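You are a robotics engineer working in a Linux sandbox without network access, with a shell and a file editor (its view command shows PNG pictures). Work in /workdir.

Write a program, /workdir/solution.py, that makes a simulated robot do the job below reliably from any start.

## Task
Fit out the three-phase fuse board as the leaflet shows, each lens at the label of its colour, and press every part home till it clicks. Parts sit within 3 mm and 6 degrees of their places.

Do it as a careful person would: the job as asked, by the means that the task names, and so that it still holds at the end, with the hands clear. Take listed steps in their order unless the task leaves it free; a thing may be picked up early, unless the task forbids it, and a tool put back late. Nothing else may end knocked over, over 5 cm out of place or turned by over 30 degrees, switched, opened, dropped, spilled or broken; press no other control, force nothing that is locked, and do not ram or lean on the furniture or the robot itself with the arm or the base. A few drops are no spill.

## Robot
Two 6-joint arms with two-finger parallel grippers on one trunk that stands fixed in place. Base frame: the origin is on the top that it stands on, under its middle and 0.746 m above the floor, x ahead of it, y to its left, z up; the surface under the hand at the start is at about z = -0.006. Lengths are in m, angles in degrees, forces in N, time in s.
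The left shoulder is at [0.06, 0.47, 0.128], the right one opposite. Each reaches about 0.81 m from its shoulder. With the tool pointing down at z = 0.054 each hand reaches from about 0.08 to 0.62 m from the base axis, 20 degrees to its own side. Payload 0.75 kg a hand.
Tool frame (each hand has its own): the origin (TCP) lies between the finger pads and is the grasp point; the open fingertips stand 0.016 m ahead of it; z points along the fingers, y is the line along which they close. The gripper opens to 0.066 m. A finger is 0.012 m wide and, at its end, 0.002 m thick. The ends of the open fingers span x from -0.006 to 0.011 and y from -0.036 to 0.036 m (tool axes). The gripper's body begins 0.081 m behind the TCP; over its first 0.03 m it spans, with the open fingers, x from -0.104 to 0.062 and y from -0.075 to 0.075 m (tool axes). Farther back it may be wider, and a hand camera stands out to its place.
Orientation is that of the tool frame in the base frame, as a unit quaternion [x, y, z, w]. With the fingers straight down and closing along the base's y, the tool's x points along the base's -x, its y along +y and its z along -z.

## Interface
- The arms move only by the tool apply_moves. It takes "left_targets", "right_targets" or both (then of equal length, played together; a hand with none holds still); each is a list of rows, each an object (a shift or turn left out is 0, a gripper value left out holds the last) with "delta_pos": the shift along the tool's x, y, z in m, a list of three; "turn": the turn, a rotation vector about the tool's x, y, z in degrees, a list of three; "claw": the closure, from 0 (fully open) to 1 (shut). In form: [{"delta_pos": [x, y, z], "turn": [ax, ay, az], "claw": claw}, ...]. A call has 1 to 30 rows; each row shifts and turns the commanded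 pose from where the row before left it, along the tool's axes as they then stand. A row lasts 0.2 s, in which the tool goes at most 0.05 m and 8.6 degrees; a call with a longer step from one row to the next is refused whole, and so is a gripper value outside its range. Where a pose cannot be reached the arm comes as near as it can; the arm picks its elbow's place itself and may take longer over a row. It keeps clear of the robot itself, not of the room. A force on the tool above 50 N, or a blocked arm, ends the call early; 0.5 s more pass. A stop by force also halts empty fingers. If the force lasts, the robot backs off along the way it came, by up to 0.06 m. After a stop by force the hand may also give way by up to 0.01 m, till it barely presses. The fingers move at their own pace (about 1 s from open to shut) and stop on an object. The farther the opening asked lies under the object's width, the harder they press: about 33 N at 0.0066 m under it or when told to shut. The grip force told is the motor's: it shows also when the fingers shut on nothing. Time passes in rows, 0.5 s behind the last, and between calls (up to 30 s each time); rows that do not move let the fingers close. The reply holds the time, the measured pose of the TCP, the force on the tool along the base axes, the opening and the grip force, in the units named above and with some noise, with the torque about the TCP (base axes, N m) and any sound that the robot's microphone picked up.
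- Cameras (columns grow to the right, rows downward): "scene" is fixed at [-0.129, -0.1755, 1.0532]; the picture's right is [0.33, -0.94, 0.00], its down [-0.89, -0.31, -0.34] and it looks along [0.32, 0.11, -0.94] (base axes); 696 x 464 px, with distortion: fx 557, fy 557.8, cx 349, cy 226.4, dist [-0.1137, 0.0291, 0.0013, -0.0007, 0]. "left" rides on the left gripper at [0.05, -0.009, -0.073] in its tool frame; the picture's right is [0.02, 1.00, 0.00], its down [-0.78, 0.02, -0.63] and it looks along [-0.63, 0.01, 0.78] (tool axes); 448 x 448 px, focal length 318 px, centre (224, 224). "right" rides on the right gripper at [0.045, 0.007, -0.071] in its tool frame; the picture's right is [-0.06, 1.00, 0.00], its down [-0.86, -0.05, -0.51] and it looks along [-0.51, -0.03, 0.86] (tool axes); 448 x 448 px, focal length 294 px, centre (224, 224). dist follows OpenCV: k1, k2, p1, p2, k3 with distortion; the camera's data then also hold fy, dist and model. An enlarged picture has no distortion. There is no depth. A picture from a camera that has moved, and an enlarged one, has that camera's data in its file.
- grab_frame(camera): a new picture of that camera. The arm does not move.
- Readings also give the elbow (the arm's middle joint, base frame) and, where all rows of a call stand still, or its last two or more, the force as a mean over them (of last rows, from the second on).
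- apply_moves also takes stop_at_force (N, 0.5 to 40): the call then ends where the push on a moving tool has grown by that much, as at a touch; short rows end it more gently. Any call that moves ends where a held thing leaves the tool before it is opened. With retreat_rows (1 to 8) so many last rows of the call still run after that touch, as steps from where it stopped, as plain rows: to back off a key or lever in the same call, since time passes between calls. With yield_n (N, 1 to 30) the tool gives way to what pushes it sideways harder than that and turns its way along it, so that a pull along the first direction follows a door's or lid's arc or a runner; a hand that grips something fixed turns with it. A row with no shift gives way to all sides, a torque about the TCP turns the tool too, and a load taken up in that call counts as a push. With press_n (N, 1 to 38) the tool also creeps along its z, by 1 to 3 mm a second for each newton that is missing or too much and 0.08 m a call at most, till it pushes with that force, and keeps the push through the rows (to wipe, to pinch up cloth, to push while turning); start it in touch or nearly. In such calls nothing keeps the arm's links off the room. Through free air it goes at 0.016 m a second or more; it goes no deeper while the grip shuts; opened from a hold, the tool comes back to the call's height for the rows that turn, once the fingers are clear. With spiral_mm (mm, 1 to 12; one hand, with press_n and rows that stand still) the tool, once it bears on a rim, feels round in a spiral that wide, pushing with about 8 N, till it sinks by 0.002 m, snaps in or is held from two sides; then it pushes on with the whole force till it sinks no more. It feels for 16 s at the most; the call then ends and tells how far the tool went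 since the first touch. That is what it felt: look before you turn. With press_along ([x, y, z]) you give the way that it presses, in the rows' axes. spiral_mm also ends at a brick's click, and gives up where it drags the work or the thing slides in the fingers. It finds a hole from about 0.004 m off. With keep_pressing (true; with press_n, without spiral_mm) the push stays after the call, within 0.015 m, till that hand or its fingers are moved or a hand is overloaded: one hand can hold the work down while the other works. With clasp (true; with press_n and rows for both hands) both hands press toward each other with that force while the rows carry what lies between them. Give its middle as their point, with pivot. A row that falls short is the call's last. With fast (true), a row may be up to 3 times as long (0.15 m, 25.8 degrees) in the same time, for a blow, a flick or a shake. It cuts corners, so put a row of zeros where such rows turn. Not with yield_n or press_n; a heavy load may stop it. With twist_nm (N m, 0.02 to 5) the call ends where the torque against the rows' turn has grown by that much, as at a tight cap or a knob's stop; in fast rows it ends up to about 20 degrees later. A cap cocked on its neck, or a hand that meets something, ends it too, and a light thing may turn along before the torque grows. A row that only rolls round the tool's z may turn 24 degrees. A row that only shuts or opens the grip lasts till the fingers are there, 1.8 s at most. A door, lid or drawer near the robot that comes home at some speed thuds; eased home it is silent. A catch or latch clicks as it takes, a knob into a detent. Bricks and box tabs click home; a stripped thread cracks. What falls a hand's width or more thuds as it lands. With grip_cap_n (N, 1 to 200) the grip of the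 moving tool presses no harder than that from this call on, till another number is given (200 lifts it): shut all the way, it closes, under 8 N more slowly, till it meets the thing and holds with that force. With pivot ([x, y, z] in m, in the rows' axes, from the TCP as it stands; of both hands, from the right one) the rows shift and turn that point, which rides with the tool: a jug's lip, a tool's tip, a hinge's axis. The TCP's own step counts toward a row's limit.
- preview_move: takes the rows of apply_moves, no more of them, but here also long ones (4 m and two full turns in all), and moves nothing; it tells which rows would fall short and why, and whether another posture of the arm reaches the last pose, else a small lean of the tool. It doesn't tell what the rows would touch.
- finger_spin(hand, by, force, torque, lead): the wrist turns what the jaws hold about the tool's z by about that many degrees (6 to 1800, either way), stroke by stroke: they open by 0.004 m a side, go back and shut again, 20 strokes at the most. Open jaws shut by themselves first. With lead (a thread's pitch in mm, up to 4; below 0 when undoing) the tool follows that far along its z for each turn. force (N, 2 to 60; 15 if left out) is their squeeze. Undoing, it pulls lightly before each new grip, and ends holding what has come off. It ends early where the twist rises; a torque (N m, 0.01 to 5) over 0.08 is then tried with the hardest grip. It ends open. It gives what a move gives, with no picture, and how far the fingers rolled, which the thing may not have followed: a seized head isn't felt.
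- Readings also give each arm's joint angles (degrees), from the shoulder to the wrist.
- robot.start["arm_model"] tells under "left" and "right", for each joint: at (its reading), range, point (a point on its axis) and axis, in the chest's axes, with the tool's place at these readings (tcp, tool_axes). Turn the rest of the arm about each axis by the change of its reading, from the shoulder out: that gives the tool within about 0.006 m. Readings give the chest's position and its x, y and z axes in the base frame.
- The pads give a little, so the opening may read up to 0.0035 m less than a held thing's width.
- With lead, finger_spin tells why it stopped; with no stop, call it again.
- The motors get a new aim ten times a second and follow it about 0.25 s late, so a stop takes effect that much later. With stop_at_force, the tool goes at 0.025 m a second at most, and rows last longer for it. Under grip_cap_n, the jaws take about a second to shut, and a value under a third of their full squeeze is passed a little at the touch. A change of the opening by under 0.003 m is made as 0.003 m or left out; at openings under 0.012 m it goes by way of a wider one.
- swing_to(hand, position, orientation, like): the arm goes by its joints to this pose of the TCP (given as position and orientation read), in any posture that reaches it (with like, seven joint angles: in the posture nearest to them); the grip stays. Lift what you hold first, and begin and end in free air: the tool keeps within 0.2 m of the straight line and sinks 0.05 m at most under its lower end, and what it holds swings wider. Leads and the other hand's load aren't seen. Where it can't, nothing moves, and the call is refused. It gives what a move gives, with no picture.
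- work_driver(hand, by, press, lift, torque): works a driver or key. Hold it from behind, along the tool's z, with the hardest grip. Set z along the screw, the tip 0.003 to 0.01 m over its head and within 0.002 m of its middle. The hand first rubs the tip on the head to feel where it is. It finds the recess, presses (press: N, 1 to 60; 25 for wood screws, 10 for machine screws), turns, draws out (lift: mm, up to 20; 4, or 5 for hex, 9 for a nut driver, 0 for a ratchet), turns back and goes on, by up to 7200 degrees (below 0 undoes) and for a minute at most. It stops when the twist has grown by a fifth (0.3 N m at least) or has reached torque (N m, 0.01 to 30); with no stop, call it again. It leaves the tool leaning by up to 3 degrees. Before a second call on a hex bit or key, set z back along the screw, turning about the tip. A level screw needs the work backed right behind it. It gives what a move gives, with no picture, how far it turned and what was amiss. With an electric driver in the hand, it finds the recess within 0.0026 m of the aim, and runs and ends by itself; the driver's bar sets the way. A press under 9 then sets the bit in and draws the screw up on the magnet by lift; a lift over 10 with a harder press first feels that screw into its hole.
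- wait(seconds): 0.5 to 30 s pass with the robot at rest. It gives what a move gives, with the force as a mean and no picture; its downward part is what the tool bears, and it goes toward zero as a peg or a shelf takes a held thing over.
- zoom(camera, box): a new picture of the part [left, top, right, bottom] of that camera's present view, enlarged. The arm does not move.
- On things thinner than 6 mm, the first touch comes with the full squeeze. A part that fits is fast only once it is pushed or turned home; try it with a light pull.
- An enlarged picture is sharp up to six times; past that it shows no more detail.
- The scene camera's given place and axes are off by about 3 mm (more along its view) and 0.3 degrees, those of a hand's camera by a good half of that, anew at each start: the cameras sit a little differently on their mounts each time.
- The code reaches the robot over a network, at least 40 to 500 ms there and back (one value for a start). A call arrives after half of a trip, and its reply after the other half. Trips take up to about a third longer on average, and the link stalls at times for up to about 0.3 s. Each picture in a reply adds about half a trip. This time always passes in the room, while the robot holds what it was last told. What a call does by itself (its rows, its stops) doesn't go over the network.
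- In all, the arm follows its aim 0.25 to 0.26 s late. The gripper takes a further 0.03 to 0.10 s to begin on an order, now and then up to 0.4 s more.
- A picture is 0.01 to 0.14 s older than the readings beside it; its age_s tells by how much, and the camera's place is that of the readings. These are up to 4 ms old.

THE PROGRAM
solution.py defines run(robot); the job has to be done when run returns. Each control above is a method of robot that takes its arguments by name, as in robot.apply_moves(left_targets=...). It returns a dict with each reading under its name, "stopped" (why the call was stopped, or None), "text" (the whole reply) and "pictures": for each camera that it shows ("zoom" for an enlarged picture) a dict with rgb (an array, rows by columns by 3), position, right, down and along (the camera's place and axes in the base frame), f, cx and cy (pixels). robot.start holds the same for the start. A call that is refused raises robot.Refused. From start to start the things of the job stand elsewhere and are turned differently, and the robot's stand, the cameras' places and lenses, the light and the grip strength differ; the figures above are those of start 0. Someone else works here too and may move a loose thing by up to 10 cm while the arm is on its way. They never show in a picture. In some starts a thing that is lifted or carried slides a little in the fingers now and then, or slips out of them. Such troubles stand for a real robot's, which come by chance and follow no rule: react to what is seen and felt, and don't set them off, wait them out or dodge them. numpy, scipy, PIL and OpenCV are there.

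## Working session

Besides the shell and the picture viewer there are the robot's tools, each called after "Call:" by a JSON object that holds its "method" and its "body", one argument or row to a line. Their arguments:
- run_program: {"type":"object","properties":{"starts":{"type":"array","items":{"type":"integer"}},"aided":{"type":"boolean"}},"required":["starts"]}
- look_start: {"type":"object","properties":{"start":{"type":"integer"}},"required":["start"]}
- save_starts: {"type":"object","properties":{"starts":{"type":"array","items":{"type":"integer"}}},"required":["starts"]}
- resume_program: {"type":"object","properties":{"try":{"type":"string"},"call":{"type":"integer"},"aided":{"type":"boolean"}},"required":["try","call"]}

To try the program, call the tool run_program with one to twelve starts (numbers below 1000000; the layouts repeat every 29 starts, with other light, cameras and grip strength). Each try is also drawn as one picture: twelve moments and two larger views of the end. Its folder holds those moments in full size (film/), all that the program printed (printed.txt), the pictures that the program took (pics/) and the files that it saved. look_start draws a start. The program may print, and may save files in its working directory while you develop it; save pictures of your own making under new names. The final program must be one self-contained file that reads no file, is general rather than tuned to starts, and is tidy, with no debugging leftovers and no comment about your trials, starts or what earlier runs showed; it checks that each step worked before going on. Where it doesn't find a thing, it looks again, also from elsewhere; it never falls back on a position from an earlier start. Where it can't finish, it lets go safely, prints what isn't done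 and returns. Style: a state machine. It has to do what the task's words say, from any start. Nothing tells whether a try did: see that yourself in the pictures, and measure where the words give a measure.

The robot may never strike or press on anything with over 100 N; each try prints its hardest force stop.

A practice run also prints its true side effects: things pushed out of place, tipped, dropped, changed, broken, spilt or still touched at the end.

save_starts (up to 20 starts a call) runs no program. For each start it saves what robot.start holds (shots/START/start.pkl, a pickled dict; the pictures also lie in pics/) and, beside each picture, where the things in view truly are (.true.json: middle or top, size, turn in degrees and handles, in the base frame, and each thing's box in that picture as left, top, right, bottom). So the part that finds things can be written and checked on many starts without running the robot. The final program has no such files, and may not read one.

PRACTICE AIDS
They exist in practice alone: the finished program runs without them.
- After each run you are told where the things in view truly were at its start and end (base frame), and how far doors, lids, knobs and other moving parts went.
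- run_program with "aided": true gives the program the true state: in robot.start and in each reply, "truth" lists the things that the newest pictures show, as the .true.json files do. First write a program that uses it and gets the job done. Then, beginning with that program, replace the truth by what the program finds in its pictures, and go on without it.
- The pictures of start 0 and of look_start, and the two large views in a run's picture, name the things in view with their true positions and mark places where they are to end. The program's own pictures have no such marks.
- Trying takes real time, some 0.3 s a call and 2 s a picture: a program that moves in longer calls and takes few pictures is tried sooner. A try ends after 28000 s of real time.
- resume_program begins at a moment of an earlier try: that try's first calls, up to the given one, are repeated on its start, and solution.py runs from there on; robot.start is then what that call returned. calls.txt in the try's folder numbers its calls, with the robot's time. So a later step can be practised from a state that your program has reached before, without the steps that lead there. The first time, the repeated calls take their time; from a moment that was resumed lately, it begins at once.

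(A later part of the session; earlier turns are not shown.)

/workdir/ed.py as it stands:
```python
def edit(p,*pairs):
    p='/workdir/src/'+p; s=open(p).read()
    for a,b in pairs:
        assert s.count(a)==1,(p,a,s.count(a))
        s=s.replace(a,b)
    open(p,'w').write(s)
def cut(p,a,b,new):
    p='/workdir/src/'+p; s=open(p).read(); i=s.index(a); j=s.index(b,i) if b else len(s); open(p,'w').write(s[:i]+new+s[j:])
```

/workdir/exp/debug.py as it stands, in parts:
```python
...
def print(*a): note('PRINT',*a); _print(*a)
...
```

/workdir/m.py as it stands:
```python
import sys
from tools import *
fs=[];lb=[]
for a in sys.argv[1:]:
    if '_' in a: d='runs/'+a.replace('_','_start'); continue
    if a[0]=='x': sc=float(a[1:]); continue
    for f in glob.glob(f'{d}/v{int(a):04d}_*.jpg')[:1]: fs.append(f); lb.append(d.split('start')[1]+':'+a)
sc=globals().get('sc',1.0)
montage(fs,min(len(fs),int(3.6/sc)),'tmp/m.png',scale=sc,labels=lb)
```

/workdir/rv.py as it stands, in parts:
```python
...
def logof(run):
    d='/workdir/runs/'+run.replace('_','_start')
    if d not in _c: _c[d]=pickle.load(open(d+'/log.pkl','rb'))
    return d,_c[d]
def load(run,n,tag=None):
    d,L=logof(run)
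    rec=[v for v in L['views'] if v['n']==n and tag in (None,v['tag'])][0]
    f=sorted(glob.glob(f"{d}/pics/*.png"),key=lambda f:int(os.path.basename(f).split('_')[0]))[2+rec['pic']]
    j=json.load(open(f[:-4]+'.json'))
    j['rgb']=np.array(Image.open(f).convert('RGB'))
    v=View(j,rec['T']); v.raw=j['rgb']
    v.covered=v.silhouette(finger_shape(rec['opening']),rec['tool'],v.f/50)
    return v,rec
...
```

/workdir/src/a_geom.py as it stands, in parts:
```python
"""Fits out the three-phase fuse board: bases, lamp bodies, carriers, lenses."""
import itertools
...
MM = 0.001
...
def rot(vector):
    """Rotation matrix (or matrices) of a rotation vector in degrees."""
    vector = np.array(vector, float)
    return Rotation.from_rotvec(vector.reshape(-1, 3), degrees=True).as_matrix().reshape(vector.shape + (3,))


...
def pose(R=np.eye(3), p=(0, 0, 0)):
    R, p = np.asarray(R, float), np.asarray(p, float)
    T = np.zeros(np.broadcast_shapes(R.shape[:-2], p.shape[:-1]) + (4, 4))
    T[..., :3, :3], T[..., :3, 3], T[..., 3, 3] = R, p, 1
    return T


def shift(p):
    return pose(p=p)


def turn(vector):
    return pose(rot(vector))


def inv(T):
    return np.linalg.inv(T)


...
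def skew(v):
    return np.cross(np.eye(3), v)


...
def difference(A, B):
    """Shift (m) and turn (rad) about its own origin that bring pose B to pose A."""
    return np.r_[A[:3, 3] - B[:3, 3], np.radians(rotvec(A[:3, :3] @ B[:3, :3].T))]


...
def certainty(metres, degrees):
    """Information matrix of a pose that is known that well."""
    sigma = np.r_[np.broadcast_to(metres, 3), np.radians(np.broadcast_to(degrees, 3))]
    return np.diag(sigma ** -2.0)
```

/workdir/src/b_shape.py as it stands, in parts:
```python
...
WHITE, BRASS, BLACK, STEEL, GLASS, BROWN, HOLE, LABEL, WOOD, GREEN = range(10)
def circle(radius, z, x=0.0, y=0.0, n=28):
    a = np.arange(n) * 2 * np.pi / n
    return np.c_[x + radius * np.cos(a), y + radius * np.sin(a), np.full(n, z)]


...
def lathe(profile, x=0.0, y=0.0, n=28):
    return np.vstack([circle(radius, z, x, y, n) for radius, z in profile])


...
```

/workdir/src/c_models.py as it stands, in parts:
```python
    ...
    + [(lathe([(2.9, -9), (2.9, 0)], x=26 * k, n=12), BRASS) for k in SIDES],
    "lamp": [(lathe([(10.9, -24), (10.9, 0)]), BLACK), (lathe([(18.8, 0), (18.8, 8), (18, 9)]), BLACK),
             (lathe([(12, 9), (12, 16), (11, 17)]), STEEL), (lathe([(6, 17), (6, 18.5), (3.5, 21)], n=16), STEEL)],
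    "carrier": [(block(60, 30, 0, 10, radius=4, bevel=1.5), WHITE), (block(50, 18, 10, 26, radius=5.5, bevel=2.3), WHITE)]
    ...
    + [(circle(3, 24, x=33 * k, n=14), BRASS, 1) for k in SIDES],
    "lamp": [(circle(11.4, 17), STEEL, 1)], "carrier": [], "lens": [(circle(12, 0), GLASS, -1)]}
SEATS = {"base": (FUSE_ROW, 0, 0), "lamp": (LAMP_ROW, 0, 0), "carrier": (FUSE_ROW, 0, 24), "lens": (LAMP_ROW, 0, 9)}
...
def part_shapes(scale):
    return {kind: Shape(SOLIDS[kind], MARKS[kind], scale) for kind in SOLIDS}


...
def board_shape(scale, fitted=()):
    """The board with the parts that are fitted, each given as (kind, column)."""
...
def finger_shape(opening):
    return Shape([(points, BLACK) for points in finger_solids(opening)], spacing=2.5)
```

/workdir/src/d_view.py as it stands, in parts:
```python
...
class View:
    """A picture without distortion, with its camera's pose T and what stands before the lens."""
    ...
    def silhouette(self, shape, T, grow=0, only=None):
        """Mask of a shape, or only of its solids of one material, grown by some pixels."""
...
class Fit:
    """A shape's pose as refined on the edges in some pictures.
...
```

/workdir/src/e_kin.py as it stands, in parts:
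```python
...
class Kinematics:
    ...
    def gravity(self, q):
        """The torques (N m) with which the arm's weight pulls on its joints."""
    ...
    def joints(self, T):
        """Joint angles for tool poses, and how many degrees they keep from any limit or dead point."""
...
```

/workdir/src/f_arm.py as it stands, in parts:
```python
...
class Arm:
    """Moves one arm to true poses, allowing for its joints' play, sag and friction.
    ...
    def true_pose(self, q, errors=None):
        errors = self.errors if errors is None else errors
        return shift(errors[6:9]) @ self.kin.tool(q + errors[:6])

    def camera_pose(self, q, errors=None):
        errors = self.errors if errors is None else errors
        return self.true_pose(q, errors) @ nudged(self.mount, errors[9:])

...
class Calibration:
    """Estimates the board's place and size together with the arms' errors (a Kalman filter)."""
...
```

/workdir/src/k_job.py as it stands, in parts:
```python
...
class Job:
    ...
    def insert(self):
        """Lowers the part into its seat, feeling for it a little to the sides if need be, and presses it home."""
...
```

```bash
cd /workdir && python3 - <<'EOF'
from ed import *
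edit('c_models.py',('''(lathe([(18.8, 0), (18.8, 8), (18, 9)]), BLACK),
             (lathe([(12, 9), (12, 16), (11, 17)]), STEEL), (lathe([(6, 17), (6, 18.5), (3.5, 21)], n=16), STEEL)],''',
'''(lathe([(18.85, 0), (18.85, 7.8), (17.8, 9)]), BLACK),
             (lathe([(11.95, 9), (11.95, 15.8), (11, 17)]), STEEL), (lathe([(5.7, 17), (5.3, 19), (3.4, 21)], n=16), STEEL)],'''),
('''    "lamp": [(circle(11.4, 17), STEEL, 1)], "carrier"''','''    "lamp": [(circle(18.85, 7.8), BLACK, 1), (circle(17.8, 9), BLACK, 1), (circle(11.95, 15.8), STEEL, 1), (circle(11, 17), BLACK, 1)],
    "carrier"'''))
EOF
f() { grep -nE "  (choose|PRINT|verify|set down|meet|search|gone|\[.*(pop|thud|stop|reach|left the))" runs/014_start$1/log.txt | cut -c1-150; }; f 9 | sed -n 1,200p | awk '!/search/{n=0} /search/{n++} n<3' | sed -n 8,80p
```

```text
162:  verify base True 1 [0.42 0.20 0.11]
164:  choose lamp 0 3.35 left [0.41 -0.07 0.04] tilt 1.84 y(0,7)p20 lean 21.5
168:  choose lamp 0 3.61 left [0.41 -0.07 0.03] tilt 2.51 y(0,15)p20 lean 21.9
197:  verify lamp True 0.93 [0.46 -0.56 -0.89]
199:  choose lamp 1 8 right [0.46 -0.23 0.04] tilt 0.95 y(0,5)p0 lean 0.95
210:  set down [0.12 -0.05 0.03] 0 0.96
213:  choose lamp 1 0 left [0.12 -0.05 0.02] tilt 0 y(0,5)p0 lean 0
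243:  verify lamp True 0.88 [-0.75 0.19 0.64]
245:  choose lamp 2 2.27 right [0.32 -0.20 0.04] tilt 2.89 y(0,7)p20 lean 17.1
272:  [ 253 apply_moves ['stopped in row 1 (right hand): the force on the tool passed its limit at 50 N (the readings are from after the stop); the co
275:  verify lamp False 0.95 [-0.66 -0.83 -0.31]
286:  verify lamp True 0.9 [-0.21 -0.08 0.93]
288:  choose carrier 2 13.4 left [0.42 0.53 0.02] tilt 106.0 x(0,18)p60 lean 46.0
292:  choose carrier 2 14.1 left [0.42 0.53 0.01] tilt 110.3 x(0,6)p75 lean 35.3
303:  set down [0.16 0.22 0.01] 43.0 32.0
306:  choose carrier 2 2.4 left [0.16 0.23 0.02] tilt 43.0 y(0,16)p10 lean 43.9
334:  verify carrier True 0.65 [-0.19 -0.12 0.11]
336:  choose carrier 1 0.02 left [0.30 0.31 0.04] tilt 3.9 y(0,16)p0 lean 3.9
367:  verify carrier True 0.86 [-0.00 -0.10 0.36]
369:  choose carrier 0 23.7 left [0.35 0.36 0.03] tilt 110.6 x(0,5)p105 lean 5.58
380:  set down [0.16 0.07 0.02] 111.0 6.19
383:  choose carrier 0 13.7 left [0.16 0.08 0.02] tilt 111.0 x(0,18)p60 lean 51.0
394:  set down [0.12 0.15 0.01] 43.0 17.3
397:  choose carrier 0 1.83 left [0.12 0.15 0.02] tilt 43.0 y(0,16)p0 lean 43.0
424:  verify carrier True 0.83 [0.43 0.07 0.73]
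426:  choose lens 0 5.55 left [0.20 -0.15 0.01] tilt 1.14 y(0,8)p30 lean 30.2
430:  choose lens 1 8 right [0.24 -0.23 0.03] tilt 0.2 y(0,6)p0 lean 0.2
441:  set down [0.12 -0.05 0.00] 0 0.5
444:  choose lens 1 0 left [0.12 -0.05 0.01] tilt 0 y(0,6)p0 lean 0
475:  verify lens True 0.99 [-0.4 -0.2 1.0]
477:  choose lens 2 0.6 left [0.31 -0.07 0.03] tilt 0.63 y(0,7)p10 lean 10.6
507:  verify lens True 1 [-0.62 -0.02 0.65]
510:  search [0.26 -0.20 0.01] 1 6.04
521:  choose lens 0 5.6 left [0.20 -0.15 0.01] tilt 1.43 y(0,7)p20 lean 20.7
526:  search [0.22 -0.14 0.01] 1 5.96
539:  choose lens 0 4.9 left [0.20 -0.15 0.02] tilt 1.24 y(0,7)p20 lean 20.2
544:  search [0.22 -0.14 0.01] 1 7.47
554:  choose lens 0 5.26 left [0.20 -0.15 0.02] tilt 0.3 y(0,7)p20 lean 20.2
559:  search [0.20 -0.14 0.01] 1 9.86
568:  choose lens 0 5.52 left [0.20 -0.15 0.02] tilt 0.44 y(0,8)p30 lean 30.4
573:  search [0.20 -0.14 0.01] 1 11.3
581:  choose lens 0 4.31 left [0.20 -0.15 0.02] tilt 1.5 y(0,7)p20 lean 20.8
586:  search [0.20 -0.14 0.01] 1 6.73
595:  choose lens 0 5.33 left [0.20 -0.15 0.02] tilt 0.24 y(0,8)p30 lean 29.8
600:  search [0.20 -0.14 0.01] 1 7.82
609:  choose lens 0 5.56 left [0.20 -0.15 0.02] tilt 2.09 y(0,8)p30 lean 30.4
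614:  search [0.20 -0.20 0.01] 1 6.22
619:  choose lens 0 5.26 left [0.20 -0.16 0.02] tilt 0.73 y(0,7)p20 lean 19.4
624:  search [0.20 -0.14 0.01] 1 7.26
631:  choose lens 0 5.39 left [0.20 -0.15 0.02] tilt 2.71 y(0,7)p20 lean 20.6
636:  search [0.20 -0.14 0.01] 1 11.4
645:  choose lens 0 5.26 left [0.20 -0.15 0.01] tilt 1.48 y(0,8)p30 lean 28.8
650:  search [0.20 -0.14 0.01] 1 7.38
653:  choose lens 0 5.36 left [0.20 -0.15 0.02] tilt 0.25 y(0,7)p20 lean 19.8
658:  search [0.20 -0.14 0.01] 1 8.78
665:  choose lens 0 5.59 left [0.20 -0.15 0.02] tilt 0.89 y(0,7)p20 lean 20.1
670:  search [0.20 -0.14 0.01] 1 7.5
676:  choose lens 0 5.35 left [0.20 -0.15 0.02] tilt 0.81 y(0,7)p20 lean 20.2
681:  search [0.20 -0.14 0.01] 1 4.51
689:  choose lens 0 5.34 left [0.20 -0.15 0.02] tilt 1.26 y(0,8)p30 lean 29.6
694:  search [0.20 -0.14 0.01] 0 4.89
700:  choose lens 0 5.25 left [0.20 -0.15 0.01] tilt 1.49 y(0,8)p30 lean 28.5
705:  search [0.20 -0.14 0.01] 1 8.67
710:  choose lens 0 5.35 left [0.20 -0.15 0.02] tilt 0.32 y(0,8)p30 lean 29.7
715:  search [0.20 -0.14 0.01] 1 8.32
724:  choose lens 0 6.46 left [0.20 -0.15 0.02] tilt 0.57 y(0,7)p20 lean 19.7
729:  search [0.20 -0.14 0.01] 1 9.83
733:  choose lens 0 5.38 left [0.20 -0.15 0.02] tilt 0.47 y(0,7)p20 lean 20.3
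738:  search [0.20 -0.14 0.01] 1 5.55
744:  choose lens 0 5.36 left [0.20 -0.15 0.02] tilt 0.83 y(0,8)p30 lean 29.7
749:  search [0.20 -0.14 0.01] 1 12.2
755:  choose lens 0 5.79 left [0.20 -0.15 0.02] tilt 1.56 y(0,7)p20 lean 21.2
760:  search [0.20 -0.14 0.01] 1 8.65
```

```bash
cd /workdir && sed -n '258,286p;425,429p;520,525p' runs/014_start9/log.txt | cut -c1-170; ls runs/014_start9 | grep refit | tail -22 | head -6; python3 m.py 014_9 $(ls runs/014_start9 | grep refit | tail -20 | head -3 | cut -c2-5)
```

```text
  board 0.95 2010.8 [1.2 -1.0 0.3] [0.10 0.16 -0.18]
  hold 0.97 [0.20 0.00 -0.28] [0.5 1.3 0.2] -0.62
  board 0.94 2017.0 [0.7 -1.2 -0.7] [0.12 0.34 -0.25]
  miss 0.4 kin [0.2 0.1 28.9] seen [0.3 -0.1 28.6] [0.14 -0.29 -0.05]
242 t440 STATE insert
  peck 0 0 [0.7 -1.0 26.0] 23.1
  push 0 [10.3 17.9 0.9] [0.0 -0.5 23.4] [-0.19 -0.01 -0.04]
  push 0 [4.2 8.2 3.0] [0.6 0.8 14.8] [0.10 0.05 0.16]
  push 0 [0.9 1.3 3.6] [0.9 0.5 7.2] [-0.05 0.08 -0.04]
  push 0 [1.6 3.7 7.0] [0.17 0.25 -0.13] [-0.14 0.20 -0.06]
  push 11.0 [-3.3 -7.9 13.9] [0.08 0.09 -0.57] [-1.3 -0.4 -0.5]
  push 22.0 [-2.0 -7.9 19.6] [0.53 0.17 -0.45] [-1.9 -1.1 -0.9]
  push 33.0 [15.8 18.7 28.6] [0.95 0.33 -0.26] [-2.8 -1.5 -1.2]
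  push 43.1 [7.3 1.2 39.5] [0.97 0.61 -0.16] [-3.1 -1.7 -1.3]
  [ 253 apply_moves ['stopped in row 1 (right hand): the force on the tool passed its limit at 50 N (the readings are from after the stop); the commanded pose is now the 
255 t458 STATE verify
  board 0.93 2293.1 [0.6 -1.2 0.3] [0.11 0.07 -0.25]
  verify lamp False 0.95 [-0.66 -0.83 -0.31]
256 t458 STATE press
  board 0.98 1204.7 [1.5 -1.4 -0.2] [0.22 0.30 -0.08]
  push 0 [2.7 -2.1 3.2] [-0.2 0.3 5.7] [-0.03 0.01 -0.03]
  push 0 [3.4 -3.8 5.9] [0.89 -0.34 -0.22] [-0.14 -0.01 -0.03]
  push 11.0 [6.8 -7.2 18.9] [1.2 -0.6 -0.4] [-0.30 -0.49 -0.16]
  push 22.0 [-8.1 10.1 20.1] [1.3 -0.8 -0.4] [-0.09 -0.35 -0.28]
  [ 268 apply_moves ['heard: snap']
  push 33.0 [4.6 -5.8 35.4] [0.7 -0.5 -1.3] [-0.09 -0.34 -0.15]
271 t486 STATE verify
  board 0.98 1213.6 [1.8 -1.5 -0.2] [0.17 0.27 -0.11]
  verify lamp True 0.9 [-0.21 -0.08 0.93]
394 t699 STATE choose
  choose lens 0 5.55 left [0.20 -0.15 0.01] tilt 1.14 y(0,8)p30 lean 30.2
394 t699 STATE approach
  refit 1 64.6 1 [-0.6 0.0 -4.2] [-0.8 1.6 -0.1]
396 t707 STATE choose
482 t833 STATE choose
  choose lens 0 5.6 left [0.20 -0.15 0.01] tilt 1.43 y(0,7)p20 lean 20.7
482 t833 STATE approach
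  refit 1 64.0 1 [-0.9 0.2 -3.9] [-0.09 0.91 -0.03]
485 t857 STATE choose
485 t857 STATE search
v0413_refit.jpg
v0443_refit.jpg
v0485_refit.jpg
v0502_refit.jpg
v0516_refit.jpg
v0529_refit.jpg
```

View /workdir/tmp/m.png

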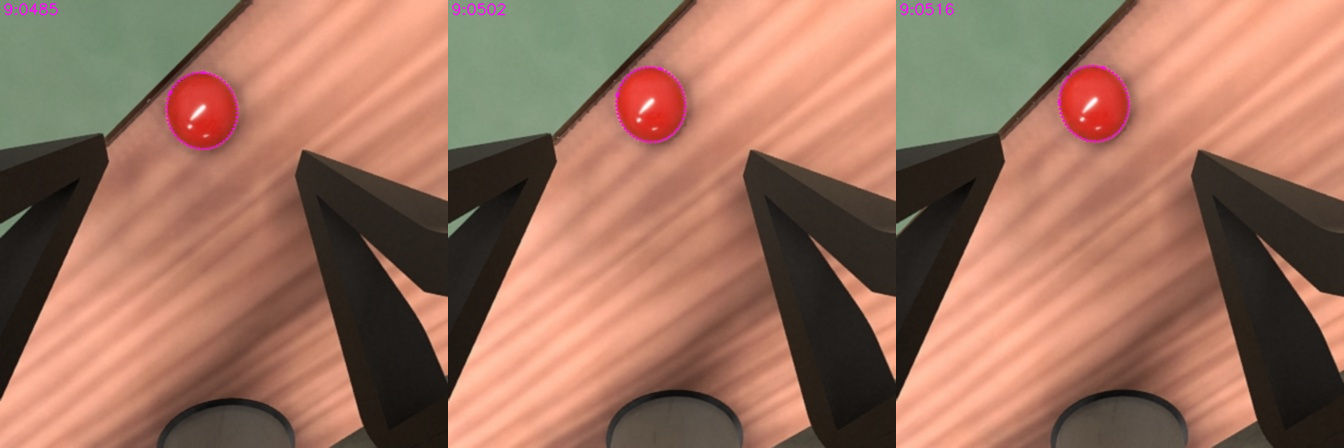

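```bash
cd /workdir && cat > exp/t_cal.py <<'EOF'
import sys; sys.path.insert(0,'/workdir')
from rv import *
out=[]
for d in sorted(glob.glob('/workdir/runs/01[1-9]_start*')):
    run=os.path.basename(d).replace('_start','_')
    if not os.path.exists(d+'/log.pkl'): continue
    _,L=logof(run)
    if not isinstance(L,dict): continue
    b=[t for t in L['start']['truth'] if t['name']=='three-phase fuse board'][0]
    k=[t for r in [L['start']]+[x[2] for x in L['log']] for t in (r.get('truth') or []) if t['name']=='fuse board kit board'][0]
    cal=L['views'][-1]['cal']; s=k['size'][0]/0.76
    c=np.array(b.get('centre',b.get('top')))
    print(run,list(b)[1:2],(cal[:3]-c)/MM,'scale',round(cal[4]/s,4),s,b.get('turn'),cal[3].round(1))
print(b,k)
EOF
python3 exp/t_cal.py
```

```text
  File "/workdir/exp/t_cal.py", line 10, in <module>
    k=[t for r in [L['start']]+[x[2] for x in L['log']] for t in (r.get('truth') or []) if t['name']=='fuse board kit board'][0]
                                              ~^^^^^^^
KeyError: 'log'
```

```bash
cd /workdir && sed -i 's/01\[1-9\]_start/01[2-9]_start/' exp/t_cal.py && python3 exp/t_cal.py
```

```text
012_0 ['centre'] [ 1.11  1.74 20.68] scale 0.9902 0.9552631578947368 None 1.7
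012_14 ['centre'] [ 0.55 -1.22 22.65] scale 0.9886 1.0 None -4.2
012_28 ['centre'] [-0.07 -3.16 21.17] scale 0.9881 0.9276315789473684 None -5.1
  File "/workdir/exp/t_cal.py", line 11, in <module>
    cal=L['views'][-1]['cal']; s=k['size'][0]/0.76
        ~~~~~~~~~~^^^^
IndexError: list index out of range
```

```bash
cd /workdir && sed -n 40,80p src/e_kin.py; cat > exp/t_cal.py <<'EOF'
import sys; sys.path.insert(0,'/workdir')
from rv import *
class R: pass
D=[]
for d in sorted(glob.glob('/workdir/runs/01[4-9]_start*')):
    run=os.path.basename(d).replace('_start','_')
    _,L=logof(run)
    if not L['start'].get('truth'): continue
    b=[t for t in L['start']['truth'] if t['name']=='three-phase fuse board'][0]
    k=[t for r in [L['start']]+[x[2] for x in L['log']] for t in (r.get('truth') or []) if t['name']=='fuse board kit board'][0]
    cal=L['views'][-1]['cal']; s=k['size'][0]/0.76
    top=np.array(b['centre'])+[0,0,0.02*s]
    print(run,(cal[:3]-top)/MM,'scale',round(cal[4]/s,4),{x:b[x] for x in b if x not in('name','centre','size','box')},cal[3].round(1))
    r=R(); r.start=L['start']; arms={x:Arm(r,x) for x in ('left','right')}
    arms['left'].errors=cal[5:20]; arms['right'].errors=cal[20:35]
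    files=sorted(glob.glob(f"{d}/pics/*.png"),key=lambda f:int(os.path.basename(f).split('_')[0]))[3:]
    first=min(v['pic'] for v in L['views'] if v['tag']=='scan')
    todo=[(i,[]) for i in range(3,first)]+[(v['pic'],v['fitted']) for v in L['views'] if v['tag']=='board'][::2]
    obs=[]
    for i,fitted in todo:
        f=files[i-1]; side=f.split('_')[-1][:-4]; arm=arms[side]
        j=json.load(open(f[:-4]+'.json')); j['rgb']=np.array(Image.open(f).convert('RGB')); v=View(j)
        q=arm.kin.joints(v.T@inv(arm.mount))[0]; v.T=arm.camera_pose(q)
        rec=[x for x in L['views'] if x['pic']==i and x['tag']=='board']
        v.covered=v.silhouette(finger_shape(rec[0]['opening'] if rec else 0.066),arm.true_pose(q),v.f/50)
        T=rec[0]['items'][0] if rec else pose(rot(cal[3]*Z),cal[:3])
        T=pose(T[:3,:3],v.T[:3,3]+(T[:3,3]-v.T[:3,3])*s/cal[4])
        if rec: v.covered|=v.silhouette(part_shapes(s)['base'],rec[0]['items'][1],10)
        fit=Fit(board_shape(s,fitted),T,[v],certainty(0.02,4),(8,4,3))
        if fit.support>0.8: obs.append((side,q,inv(v.T)@fit.T,fit.information,bool(rec)))
    D.append(dict(run=run,start=L['start'],top=top,s=s,cal=cal,obs=obs))
pickle.dump(D,open('/workdir/tmp/cal.pkl','wb'))
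EOF
python3 exp/t_cal.py
```

```text
    def tool(self, q):
        return self.chain(q)[0]

    def jacobian(self, q):
        T, points, axes = self.chain(q)
        return np.c_[np.cross(axes, T[:3, 3] - points), axes].T

    def gravity(self, q):
        """The torques (N m) with which the arm's weight pulls on its joints."""
        T, points, axes = self.chain(q)
        elbow, wrist = points[..., 2, :], points[..., 3, :]
        weights = ((7.8, 0.3 * self.shoulder + 0.7 * elbow, 2), (7.2, 0.37 * elbow + 0.63 * wrist, 3),
                   (9.0, apply(T, np.array([-0.004, 0, -0.11])), 6))
        return sum(-weight * np.cross(axes, place[..., None, :] - points)[..., 2] * (np.arange(6) < joints)
                   for weight, place, joints in weights)

    def joints(self, T):
        """Joint angles for tool poses, and how many degrees they keep from any limit or dead point."""
        upper, fore, hand = self.lengths
        wrist = T[..., :3, 3] - hand * T[..., :3, 2] - self.shoulder
        span = norm(wrist)
        lift = np.degrees(np.arccos(np.clip((upper ** 2 + span ** 2 - fore ** 2) / (2 * upper * span), -1, 1)))
        bend = np.degrees(np.arccos(np.clip((span ** 2 - upper ** 2 - fore ** 2) / (2 * upper * fore), -1, 1)))
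        waist = np.degrees(np.arctan2(wrist[..., 1], wrist[..., 0]))
        shoulder, elbow = angle(wrist, Z) - lift - self.crook, bend + self.crook
        forearm = about(Z, waist) @ about(Y, shoulder + elbow - 90)
        M = np.swapaxes(forearm, -1, -2) @ T[..., :3, :3] @ LINK_TO_TOOL.T
        q = np.stack([waist, shoulder, elbow,
                      np.degrees(np.arctan2(M[..., 1, 0], -M[..., 2, 0])),
                      np.degrees(np.arccos(np.clip(M[..., 0, 0], -1, 1))),
                      np.degrees(np.arctan2(M[..., 0, 1], M[..., 0, 2]))], -1)
        room = np.minimum(q - self.limits[:, 0], self.limits[:, 1] - q).min(-1)
        return q, np.minimum(room, np.minimum(bend - 18, q[..., 4] - 5))

    def as_read(self, q):
        """The seven joint angles as the robot names them."""
        return np.insert(q * self.sign, 2, 0).tolist()
014_0 [1.13 1.74 1.53] scale 0.9905 {'yaw': -89.0, 'tilt': 0, 'foot_top_z': [0.006, 0.048]} 1.7
014_14 [ 0.55 -1.06  2.37] scale 0.9894 {'yaw': -94.0, 'tilt': 0, 'foot_top_z': [0.009, 0.053]} -4.2
014_16 [ 2.3  -2.07  1.39] scale 0.9863 {'yaw': -95.0, 'tilt': 0, 'foot_top_z': [0.007, 0.048]} -4.2
014_28 [-0.1  -3.06  2.49] scale 0.9878 {'yaw': -95.0, 'tilt': 0, 'foot_top_z': [0.008, 0.049]} -5.1
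014_4 [ 2.13 -1.11  3.44] scale 0.9892 {'yaw': -88.0, 'tilt': 0, 'foot_top_z': [0.005, 0.048]} 2.4
014_9 [ 4.9  -0.64  2.06] scale 0.9879 {'yaw': -90.0, 'tilt': 0, 'foot_top_z': [0.011, 0.054]} -0.7
```

```bash
cd /workdir && cat > exp/t_cal2.py <<'EOF'
import sys; sys.path.insert(0,'/workdir')
from rv import *
from scipy.optimize import least_squares
from scipy.linalg import cholesky
class R: pass
D=pickle.load(open('/workdir/tmp/cal.pkl','rb'))
def solve(d,mode):
    r=R(); r.start=d['start']; arms={x:Arm(r,x) for x in ('left','right')}
    ex={'none':[],'flex':[1,1,3,3],'play':[1,1,1,1,1],'gain':[0.03]*6,'both':[1,1,3,3,1,1,1,1,1],'tilt':[0.5,0.5]}[mode]; ne=len(ex)
    sp=np.r_[0.015,0.015,0.008,2,0.03,Calibration.ARM_SPREAD,Calibration.ARM_SPREAD,ex,ex]
    x0=np.r_[d['top'],d['cal'][3],d['s'],np.zeros(30+2*ne)]; x0[14:17]=d['cal'][14:17]; x0[29:32]=d['cal'][29:32]
    pre=[]
    for side,q,seen,info,near in d['obs']:
        a=arms[side]; C=a.camera_pose(q,d['cal'][5:20] if side=='left' else d['cal'][20:35]); lever=np.eye(6); lever[:3,3:]=-skew(C[:3,:3]@seen[:3,3])
        noise=inv(info/2+certainty(0.1,30))+lever@inv(certainty(0.6*MM,0.15))@lever.T
        pre.append((cholesky(inv(noise)),a.kin.gravity(q)))
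    def res(z,raw=False):
        x=x0+z*sp; out=[] if raw else [z]
        for (side,q,seen,info,near),(W,g) in zip(d['obs'],pre):
            i=side=='right'; e=x[5+15*i:20+15*i].copy(); f=x[35+ne*i:35+ne*(i+1)]
            if mode in('flex','both'): e[1:5]+=f[:4]*g[1:5]
            if mode in('play','both'): e[1:6]+=f[-5:]*np.tanh(g[1:6]/0.03)
            if mode=='gain': e[:6]+=f*(q-[0,20,60,0,90,0])
            C=arms[side].camera_pose(q,e)
            if mode=='tilt': S=shift(arms[side].kin.shoulder); C=S@turn([*f,0])@inv(S)@C
            m=difference(C@pose(seen[:3,:3],seen[:3,3]*x[4]/d['s']),pose(rot(x[3]*Z),x[:3]))
            out.append(m if raw else W@m)
        return np.array(out) if raw else np.concatenate(out)
    s=least_squares(res,np.zeros(len(sp)),method='lm',max_nfev=4*len(sp)); x=x0+s.x*sp; m=res(s.x,True)
    print(d['run'],mode,len(pre),'cost %.0f'%(2*s.cost),(x[:3]-d['top'])/MM,'%.4f'%(x[4]/d['s']),m[:,:3].std(0)/MM,np.degrees(m[:,3:].std(0)),x[35:]*(100 if mode=='gain' else 1))
for mode in sys.argv[1:]:
    for d in D: solve(d,mode)
EOF
(python3 exp/t_cal2.py none flex tilt > tmp/o1 & python3 exp/t_cal2.py play gain > tmp/o2; wait); cat tmp/o1 tmp/o2
```

```text
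014_0 none 27 cost 62 [0.84 2.44 1.86] 0.9946 [0.25 0.31 0.41] [0.36 0.24 0.07] []
014_14 none 28 cost 197 [-1.06 -1.26  2.46] 0.9930 [0.41 0.33 0.72] [0.82 0.69 0.3 ] []
014_16 none 24 cost 78 [ 2.08 -1.16  0.72] 0.9942 [0.39 0.39 0.5 ] [0.65 0.22 0.08] []
014_28 none 20 cost 61 [-0.36 -2.71  1.95] 0.9928 [0.37 0.3  0.62] [0.29 0.38 0.13] []
014_4 none 26 cost 69 [ 2.88 -0.67  2.2 ] 0.9938 [0.3  0.3  0.35] [0.25 0.38 0.11] []
014_9 none 26 cost 53 [ 5.28 -1.93  1.03] 0.9967 [0.34 0.44 0.4 ] [0.22 0.22 0.12] []
014_0 flex 27 cost 60 [0.91 2.62 1.22] 0.9951 [0.22 0.29 0.41] [0.35 0.22 0.07] [ 0.02 -0.06  0.04  0.28 -0.03 -0.03  0.05 -0.02]
014_14 flex 28 cost 187 [-0.31 -0.91  1.56] 0.9931 [0.39 0.28 0.75] [0.81 0.68 0.3 ] [ 0.01 -0.07 -0.4  -0.08 -0.04 -0.26  0.05  0.27]
014_16 flex 24 cost 72 [ 2.53 -1.75  0.81] 0.9930 [0.41 0.31 0.4 ] [0.64 0.21 0.08] [ 0.   -0.07 -0.49 -0.79  0.01  0.19 -0.24  0.16]
014_28 flex 20 cost 57 [ 0.16 -2.84  1.78] 0.9938 [0.35 0.29 0.61] [0.29 0.37 0.14] [ 0.01 -0.22  0.   -0.63 -0.   -0.04 -0.04 -0.35]
014_4 flex 26 cost 68 [ 2.98 -0.68  2.24] 0.9938 [0.3  0.29 0.34] [0.25 0.37 0.11] [-0.   -0.03 -0.11  0.08  0.01 -0.11 -0.07 -0.01]
014_9 flex 26 cost 47 [ 5.3  -2.26  0.76] 0.9961 [0.3  0.37 0.38] [0.23 0.2  0.12] [-0.02  0.06 -0.4  -0.04  0.04 -0.07  0.22  0.26]
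014_0 tilt 27 cost 62 [0.54 2.58 1.89] 0.9945 [0.22 0.32 0.43] [0.34 0.23 0.07] [ 0.05 -0.15 -0.1   0.07]
014_14 tilt 28 cost 195 [-0.62 -1.29  2.26] 0.9932 [0.4  0.32 0.68] [0.83 0.69 0.3 ] [-0.08  0.06 -0.01  0.17]
014_16 tilt 24 cost 61 [ 2.25 -1.17  0.89] 0.9939 [0.29 0.31 0.37] [0.64 0.21 0.09] [-0.36  0.24 -0.22 -0.38]
014_28 tilt 20 cost 52 [ 0.43 -2.69  1.89] 0.9930 [0.3  0.28 0.64] [0.28 0.38 0.12] [-0.27  0.41 -0.17 -0.13]
014_4 tilt 26 cost 67 [ 2.32 -0.48  2.31] 0.9937 [0.27 0.28 0.35] [0.25 0.38 0.11] [ 0.05 -0.14 -0.12 -0.07]
014_9 tilt 26 cost 51 [ 5.06 -1.89  1.14] 0.9964 [0.32 0.42 0.42] [0.22 0.22 0.12] [-0.05 -0.2  -0.01 -0.02]
014_0 play 27 cost 62 [0.78 2.28 1.63] 0.9948 [0.23 0.31 0.41] [0.36 0.23 0.07] [ 0.22 -0.13 -0.    0.03  0.04 -0.1   0.04  0.03 -0.01 -0.01]
014_14 play 28 cost 194 [-0.94 -1.41  2.38] 0.9925 [0.42 0.37 0.69] [0.82 0.69 0.3 ] [ 0.18 -0.26 -0.06 -0.05 -0.05  0.1  -0.21 -0.06  0.03 -0.06]
014_16 play 24 cost 73 [ 3.12 -1.48  0.87] 0.9946 [0.38 0.3  0.48] [0.64 0.21 0.09] [-0.19 -0.17 -0.26 -0.23 -0.09  0.28 -0.26 -0.06  0.06  0.11]
014_28 play 20 cost 56 [ 0.2  -2.99  0.87] 0.9938 [0.32 0.28 0.65] [0.29 0.37 0.13] [ 0.04 -0.54  0.   -0.14  0.28  0.34 -0.33  0.02 -0.04 -0.38]
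014_4 play 26 cost 68 [ 2.96 -0.61  2.08] 0.9939 [0.31 0.31 0.33] [0.25 0.38 0.11] [ 0.08 -0.02  0.    0.01 -0.11  0.26 -0.35 -0.01 -0.01 -0.1 ]
014_9 play 26 cost 49 [ 5.14 -2.    1.27] 0.9958 [0.3  0.37 0.4 ] [0.24 0.21 0.12] [-0.12  0.25 -0.09  0.04 -0.15 -0.01 -0.23  0.04  0.02  0.06]
014_0 gain 27 cost 56 [0.68 3.01 1.09] 0.9971 [0.23 0.3  0.39] [0.32 0.23 0.07] [ 0.82  0.4   0.13  0.07  0.08 -0.04 -0.1  -0.14  0.3  -0.07  0.06  0.01]
014_14 gain 28 cost 176 [-0.06 -0.71  0.64] 1.0009 [0.35 0.38 0.75] [0.79 0.65 0.3 ] [ 0.46  0.56  0.34  0.27  0.03  0.33  0.4   0.34  1.05  0.1  -0.43  0.07]
014_16 gain 24 cost 69 [ 2.96 -1.53  1.65] 0.9901 [0.39 0.43 0.53] [0.64 0.21 0.08] [-0.45  0.29  0.31  0.3  -0.41  0.32  0.28 -0.63 -0.88  0.47 -0.41  0.01]
014_28 gain 20 cost 52 [-0.78 -2.73  2.23] 0.9962 [0.26 0.35 0.59] [0.3 0.4 0.1] [ 0.04  0.41  0.12 -0.   -0.17  0.22  0.9  -0.1  -0.11  0.23 -0.1   0.24]
014_4 gain 26 cost 68 [ 2.93 -0.66  2.37] 0.9925 [0.29 0.31 0.34] [0.25 0.37 0.11] [-0.06 -0.16 -0.11  0.05 -0.03  0.02 -0.12 -0.11 -0.12  0.05 -0.19  0.01]
014_9 gain 26 cost 43 [ 5.32 -2.75  1.08] 0.9958 [0.28 0.4  0.34] [0.21 0.2  0.1 ] [-0.33 -0.35 -0.01  0.27  0.06 -0.12  0.41  0.58  0.11  0.05  0.32  0.1 ]
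```

```bash
cd /workdir && cat > tmp/a.py <<'EOF'
import sys; sys.argv=sys.argv[:1]; sys.path.insert(0,'/workdir/exp')
from t_cal2 import *
for b,near in ((0,0),(0.02,0),(0.02,1)):
    for d in D:
        e=dict(d); e['obs']=[(s,q,pose(T[:3,:3],T[:3,3]*(1-b*T[2,3])),i,n) for s,q,T,i,n in d['obs'] if near or not n]
        solve(e,'none')
EOF
python3 tmp/a.py
```

```text
014_0 none 7 cost 14 [1.34 2.   1.25] 0.9919 [0.19 0.33 0.53] [0.08 0.18 0.06] []
014_14 none 7 cost 15 [ 0.71 -0.78  2.19] 0.9910 [0.17 0.17 0.51] [0.09 0.29 0.05] []
014_16 none 7 cost 22 [ 2.13 -1.49  0.99] 0.9875 [0.4  0.31 0.64] [1.07 0.19 0.05] []
014_28 none 7 cost 21 [-0.31 -2.88  2.24] 0.9892 [0.37 0.11 0.72] [0.17 0.4  0.05] []
014_4 none 7 cost 7 [ 2.05 -0.95  2.76] 0.9907 [0.11 0.12 0.19] [0.09 0.15 0.04] []
014_9 none 7 cost 8 [ 5.32 -0.92  2.17] 0.9891 [0.16 0.27 0.23] [0.12 0.18 0.04] []
014_0 none 7 cost 15 [1.18 2.04 0.83] 0.9991 [0.24 0.41 0.61] [0.09 0.18 0.07] []
014_14 none 7 cost 14 [ 0.51 -0.73  1.86] 0.9980 [0.18 0.19 0.5 ] [0.09 0.28 0.05] []
014_16 none 7 cost 23 [ 2.04 -1.41  0.54] 0.9946 [0.41 0.41 0.72] [1.07 0.18 0.06] []
014_28 none 7 cost 22 [-0.52 -2.85  1.8 ] 0.9967 [0.39 0.18 0.75] [0.16 0.39 0.05] []
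014_4 none 7 cost 8 [ 1.87 -0.93  2.38] 0.9978 [0.18 0.17 0.3 ] [0.09 0.15 0.05] []
014_9 none 7 cost 8 [ 5.21 -0.97  1.65] 0.9969 [0.2  0.31 0.28] [0.14 0.18 0.04] []
014_0 none 27 cost 62 [0.77 2.5  1.62] 1.0000 [0.27 0.28 0.39] [0.35 0.24 0.07] []
014_14 none 28 cost 196 [-1.18 -1.32  2.36] 0.9985 [0.43 0.35 0.65] [0.82 0.69 0.3 ] []
014_16 none 24 cost 77 [ 2.07 -1.05  0.47] 0.9989 [0.4  0.35 0.54] [0.65 0.22 0.08] []
014_28 none 20 cost 60 [-0.36 -2.73  1.64] 0.9994 [0.38 0.3  0.58] [0.29 0.37 0.13] []
014_4 none 26 cost 70 [ 2.81 -0.69  2.09] 0.9995 [0.33 0.27 0.38] [0.25 0.38 0.11] []
014_9 none 26 cost 50 [ 5.04 -1.92  0.96] 1.0018 [0.34 0.38 0.33] [0.22 0.21 0.12] []
```

```bash
cd /workdir && cat > lg.sh <<'EOF'
#!/bin/bash
# compact view of a run's log: lg.sh 014_16
grep -nE "^  (choose|PRINT|verify|meet|search|gone|peck [^0]|peck 0 [^0]|END|\[.*(pop|thud|stop|reach|left the|short))" runs/${1/_/_start}/log.txt | sed -E 's/ +/ /g; s/\(the readings.*//; s/apply_moves //; s/(verify \w+ \w+ [0-9.]+).*/\1/; s/(peck [-0-9.]+ [-0-9.]+).*/\1/' | cut -c1-130
EOF
chmod +x lg.sh; ./lg.sh 014_16 | awk '{k=$2$3$4} k!=p{n=0} {p=k;n++} n<3'; echo; ./lg.sh 014_14 | grep -v -E "choose|search|True"
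```

```text
41: search [0.32 -0.08 0.01] 1 8.36
44: search [0.32 -0.38 0.01] 1 6.57
50: search [0.26 0.16 0.01] 0 7.59
54: search [0.18 -0.32 0.01] 1 5.45
62: search [0.30 0.28 0.01] 0 6.57
68: search [0.38 0.16 0.01] 0 7.63
90: choose base 2 0.88 right [0.19 0.08 0.01] tilt 29.9 y(0,12)p0 lean 29.9
118: verify base True 0.92
120: choose base 1 17.4 right [0.50 0.10 0.01] tilt 30.4 y(0,12)p50 lean 56.3
124: choose base 1 18.9 right [0.50 0.11 0.01] tilt 29.7 y(0,17)p50 lean 56.3
162: peck 1.5 0
171: verify base True 0.93
173: choose base 0 15.5 right [0.40 -0.01 0.03] tilt 29.8 y(-22,13)p0 lean 29.8
177: choose base 0 17.1 right [0.40 -0.01 0.02] tilt 30.3 y(-22,13)p15 lean 33.4
182: search [0.40 0.04 0.01] 0 11.7
193: choose base 0 15.8 right [0.40 -0.01 0.03] tilt 30.2 y(-22,13)p0 lean 30.2
197: choose base 0 17.0 right [0.40 -0.01 0.02] tilt 29.8 y(-22,13)p15 lean 33.1
202: search [0.38 -0.02 0.01] 1 6.56
209: choose base 0 16.2 right [0.40 -0.01 0.02] tilt 30.3 y(-22,13)p0 lean 30.3
213: choose base 0 16.7 right [0.40 -0.01 0.02] tilt 30.1 y(-22,13)p15 lean 33.2
218: search [0.40 -0.02 0.01] 1 6.56
223: choose base 0 16.4 right [0.40 -0.01 0.02] tilt 30.3 y(-22,13)p15 lean 33.5
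237: choose base 0 0.83 right [0.16 -0.12 0.01] tilt 29.0 y(0,12)p0 lean 29.0
265: verify base True 0.94
267: choose lamp 0 0 right [0.30 -0.31 0.03] tilt 1.02 y(0,5)p0 lean 1.02
281: choose lamp 0 0 right [0.12 -0.20 0.02] tilt 0 y(0,5)p0 lean 0
522: verify lamp True 0.84
524: choose lamp 1 0.01 right [0.38 -0.52 0.02] tilt 3.09 y(0,5)p0 lean 3.09
552: verify lamp True 0.73
554: choose lamp 2 5.1 right [0.09 -0.28 0.02] tilt 70.7 y(0,15)p20 lean 51.4
562: search [0.10 -0.26 0.01] 1 6.48
574: choose lamp 2 9.11 right [0.07 -0.27 0.02] tilt 69.9 y(0,7)p40 lean 32.3
578: [ 534 ["right hand out of reach, approached as far as the arm can: row 3 (row 3: the arm would meet the robot's body; short b
579: PRINT grasp: the right arm was stopped
582: choose lamp 2 16.7 right [0.07 -0.27 0.01] tilt 71.8 y(0,7)p40 lean 39.9
586: choose lamp 2 17.1 right [0.07 -0.27 0.01] tilt 71.8 y(0,8)p50 lean 38.9
629: verify lamp True 0.79
631: choose carrier 2 0.02 right [0.29 0.02 0.03] tilt 4.27 y(0,15)p0 lean 4.27
659: verify carrier True 0.68
661: choose carrier 1 14.7 left [0.38 0.21 0.02] tilt 114.1 x(0,18)p60 lean 55.7
675: choose carrier 1 1.83 right [0.16 0.23 0.01] tilt 43.0 y(0,15)p0 lean 43.0
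703: verify carrier True 0.67
705: choose carrier 0 13.6 left [0.47 0.22 0.01] tilt 110.7 x(0,18)p60 lean 50.7
719: choose carrier 0 1.83 right [0.12 0.15 0.01] tilt 43.0 y(0,15)p0 lean 43.0
749: verify carrier True 0.59
751: choose lens 0 0 right [0.26 -0.37 0.02] tilt 1.03 y(0,6)p0 lean 1.03
755: choose lens 1 0 right [0.22 -0.53 0.01] tilt 1.51 y(0,6)p0 lean 1.51
783: verify lens True 0.99
785: choose lens 2 0 right [0.24 -0.44 0.02] tilt 1.12 y(0,6)p0 lean 1.12
812: verify lens True 0.98
815: search [0.26 -0.38 0.01] 1 4.63
829: choose lens 0 0 right [0.26 -0.37 0.02] tilt 0.86 y(0,6)p0 lean 0.86
834: search [0.26 -0.38 0.01] 1 5.65
845: choose lens 0 0 right [0.26 -0.37 0.02] tilt 0.18 y(0,6)p0 lean 0.18
850: search [0.26 -0.38 0.01] 1 4.99
864: choose lens 0 0 right [0.26 -0.37 0.02] tilt 1.86 y(0,6)p0 lean 1.86
892: verify lens True 0.97
895: PRINT All twelve parts have clicked home.
896: END 1164.7 cpu 196.3 real 1320.8 pics 257

254: [ 240 ['stopped in row 1 (right hand): the force on the tool passed its limit at 50 N 
257: verify lamp False 0.81
552: [ 512 ['stopped in row 1 (right hand): the force on the tool passed its limit at 50 N 
555: verify lens False 1
569: PRINT All twelve parts have clicked home.
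570: END 749.2 cpu 95.9 real 899.4 pics 133
```

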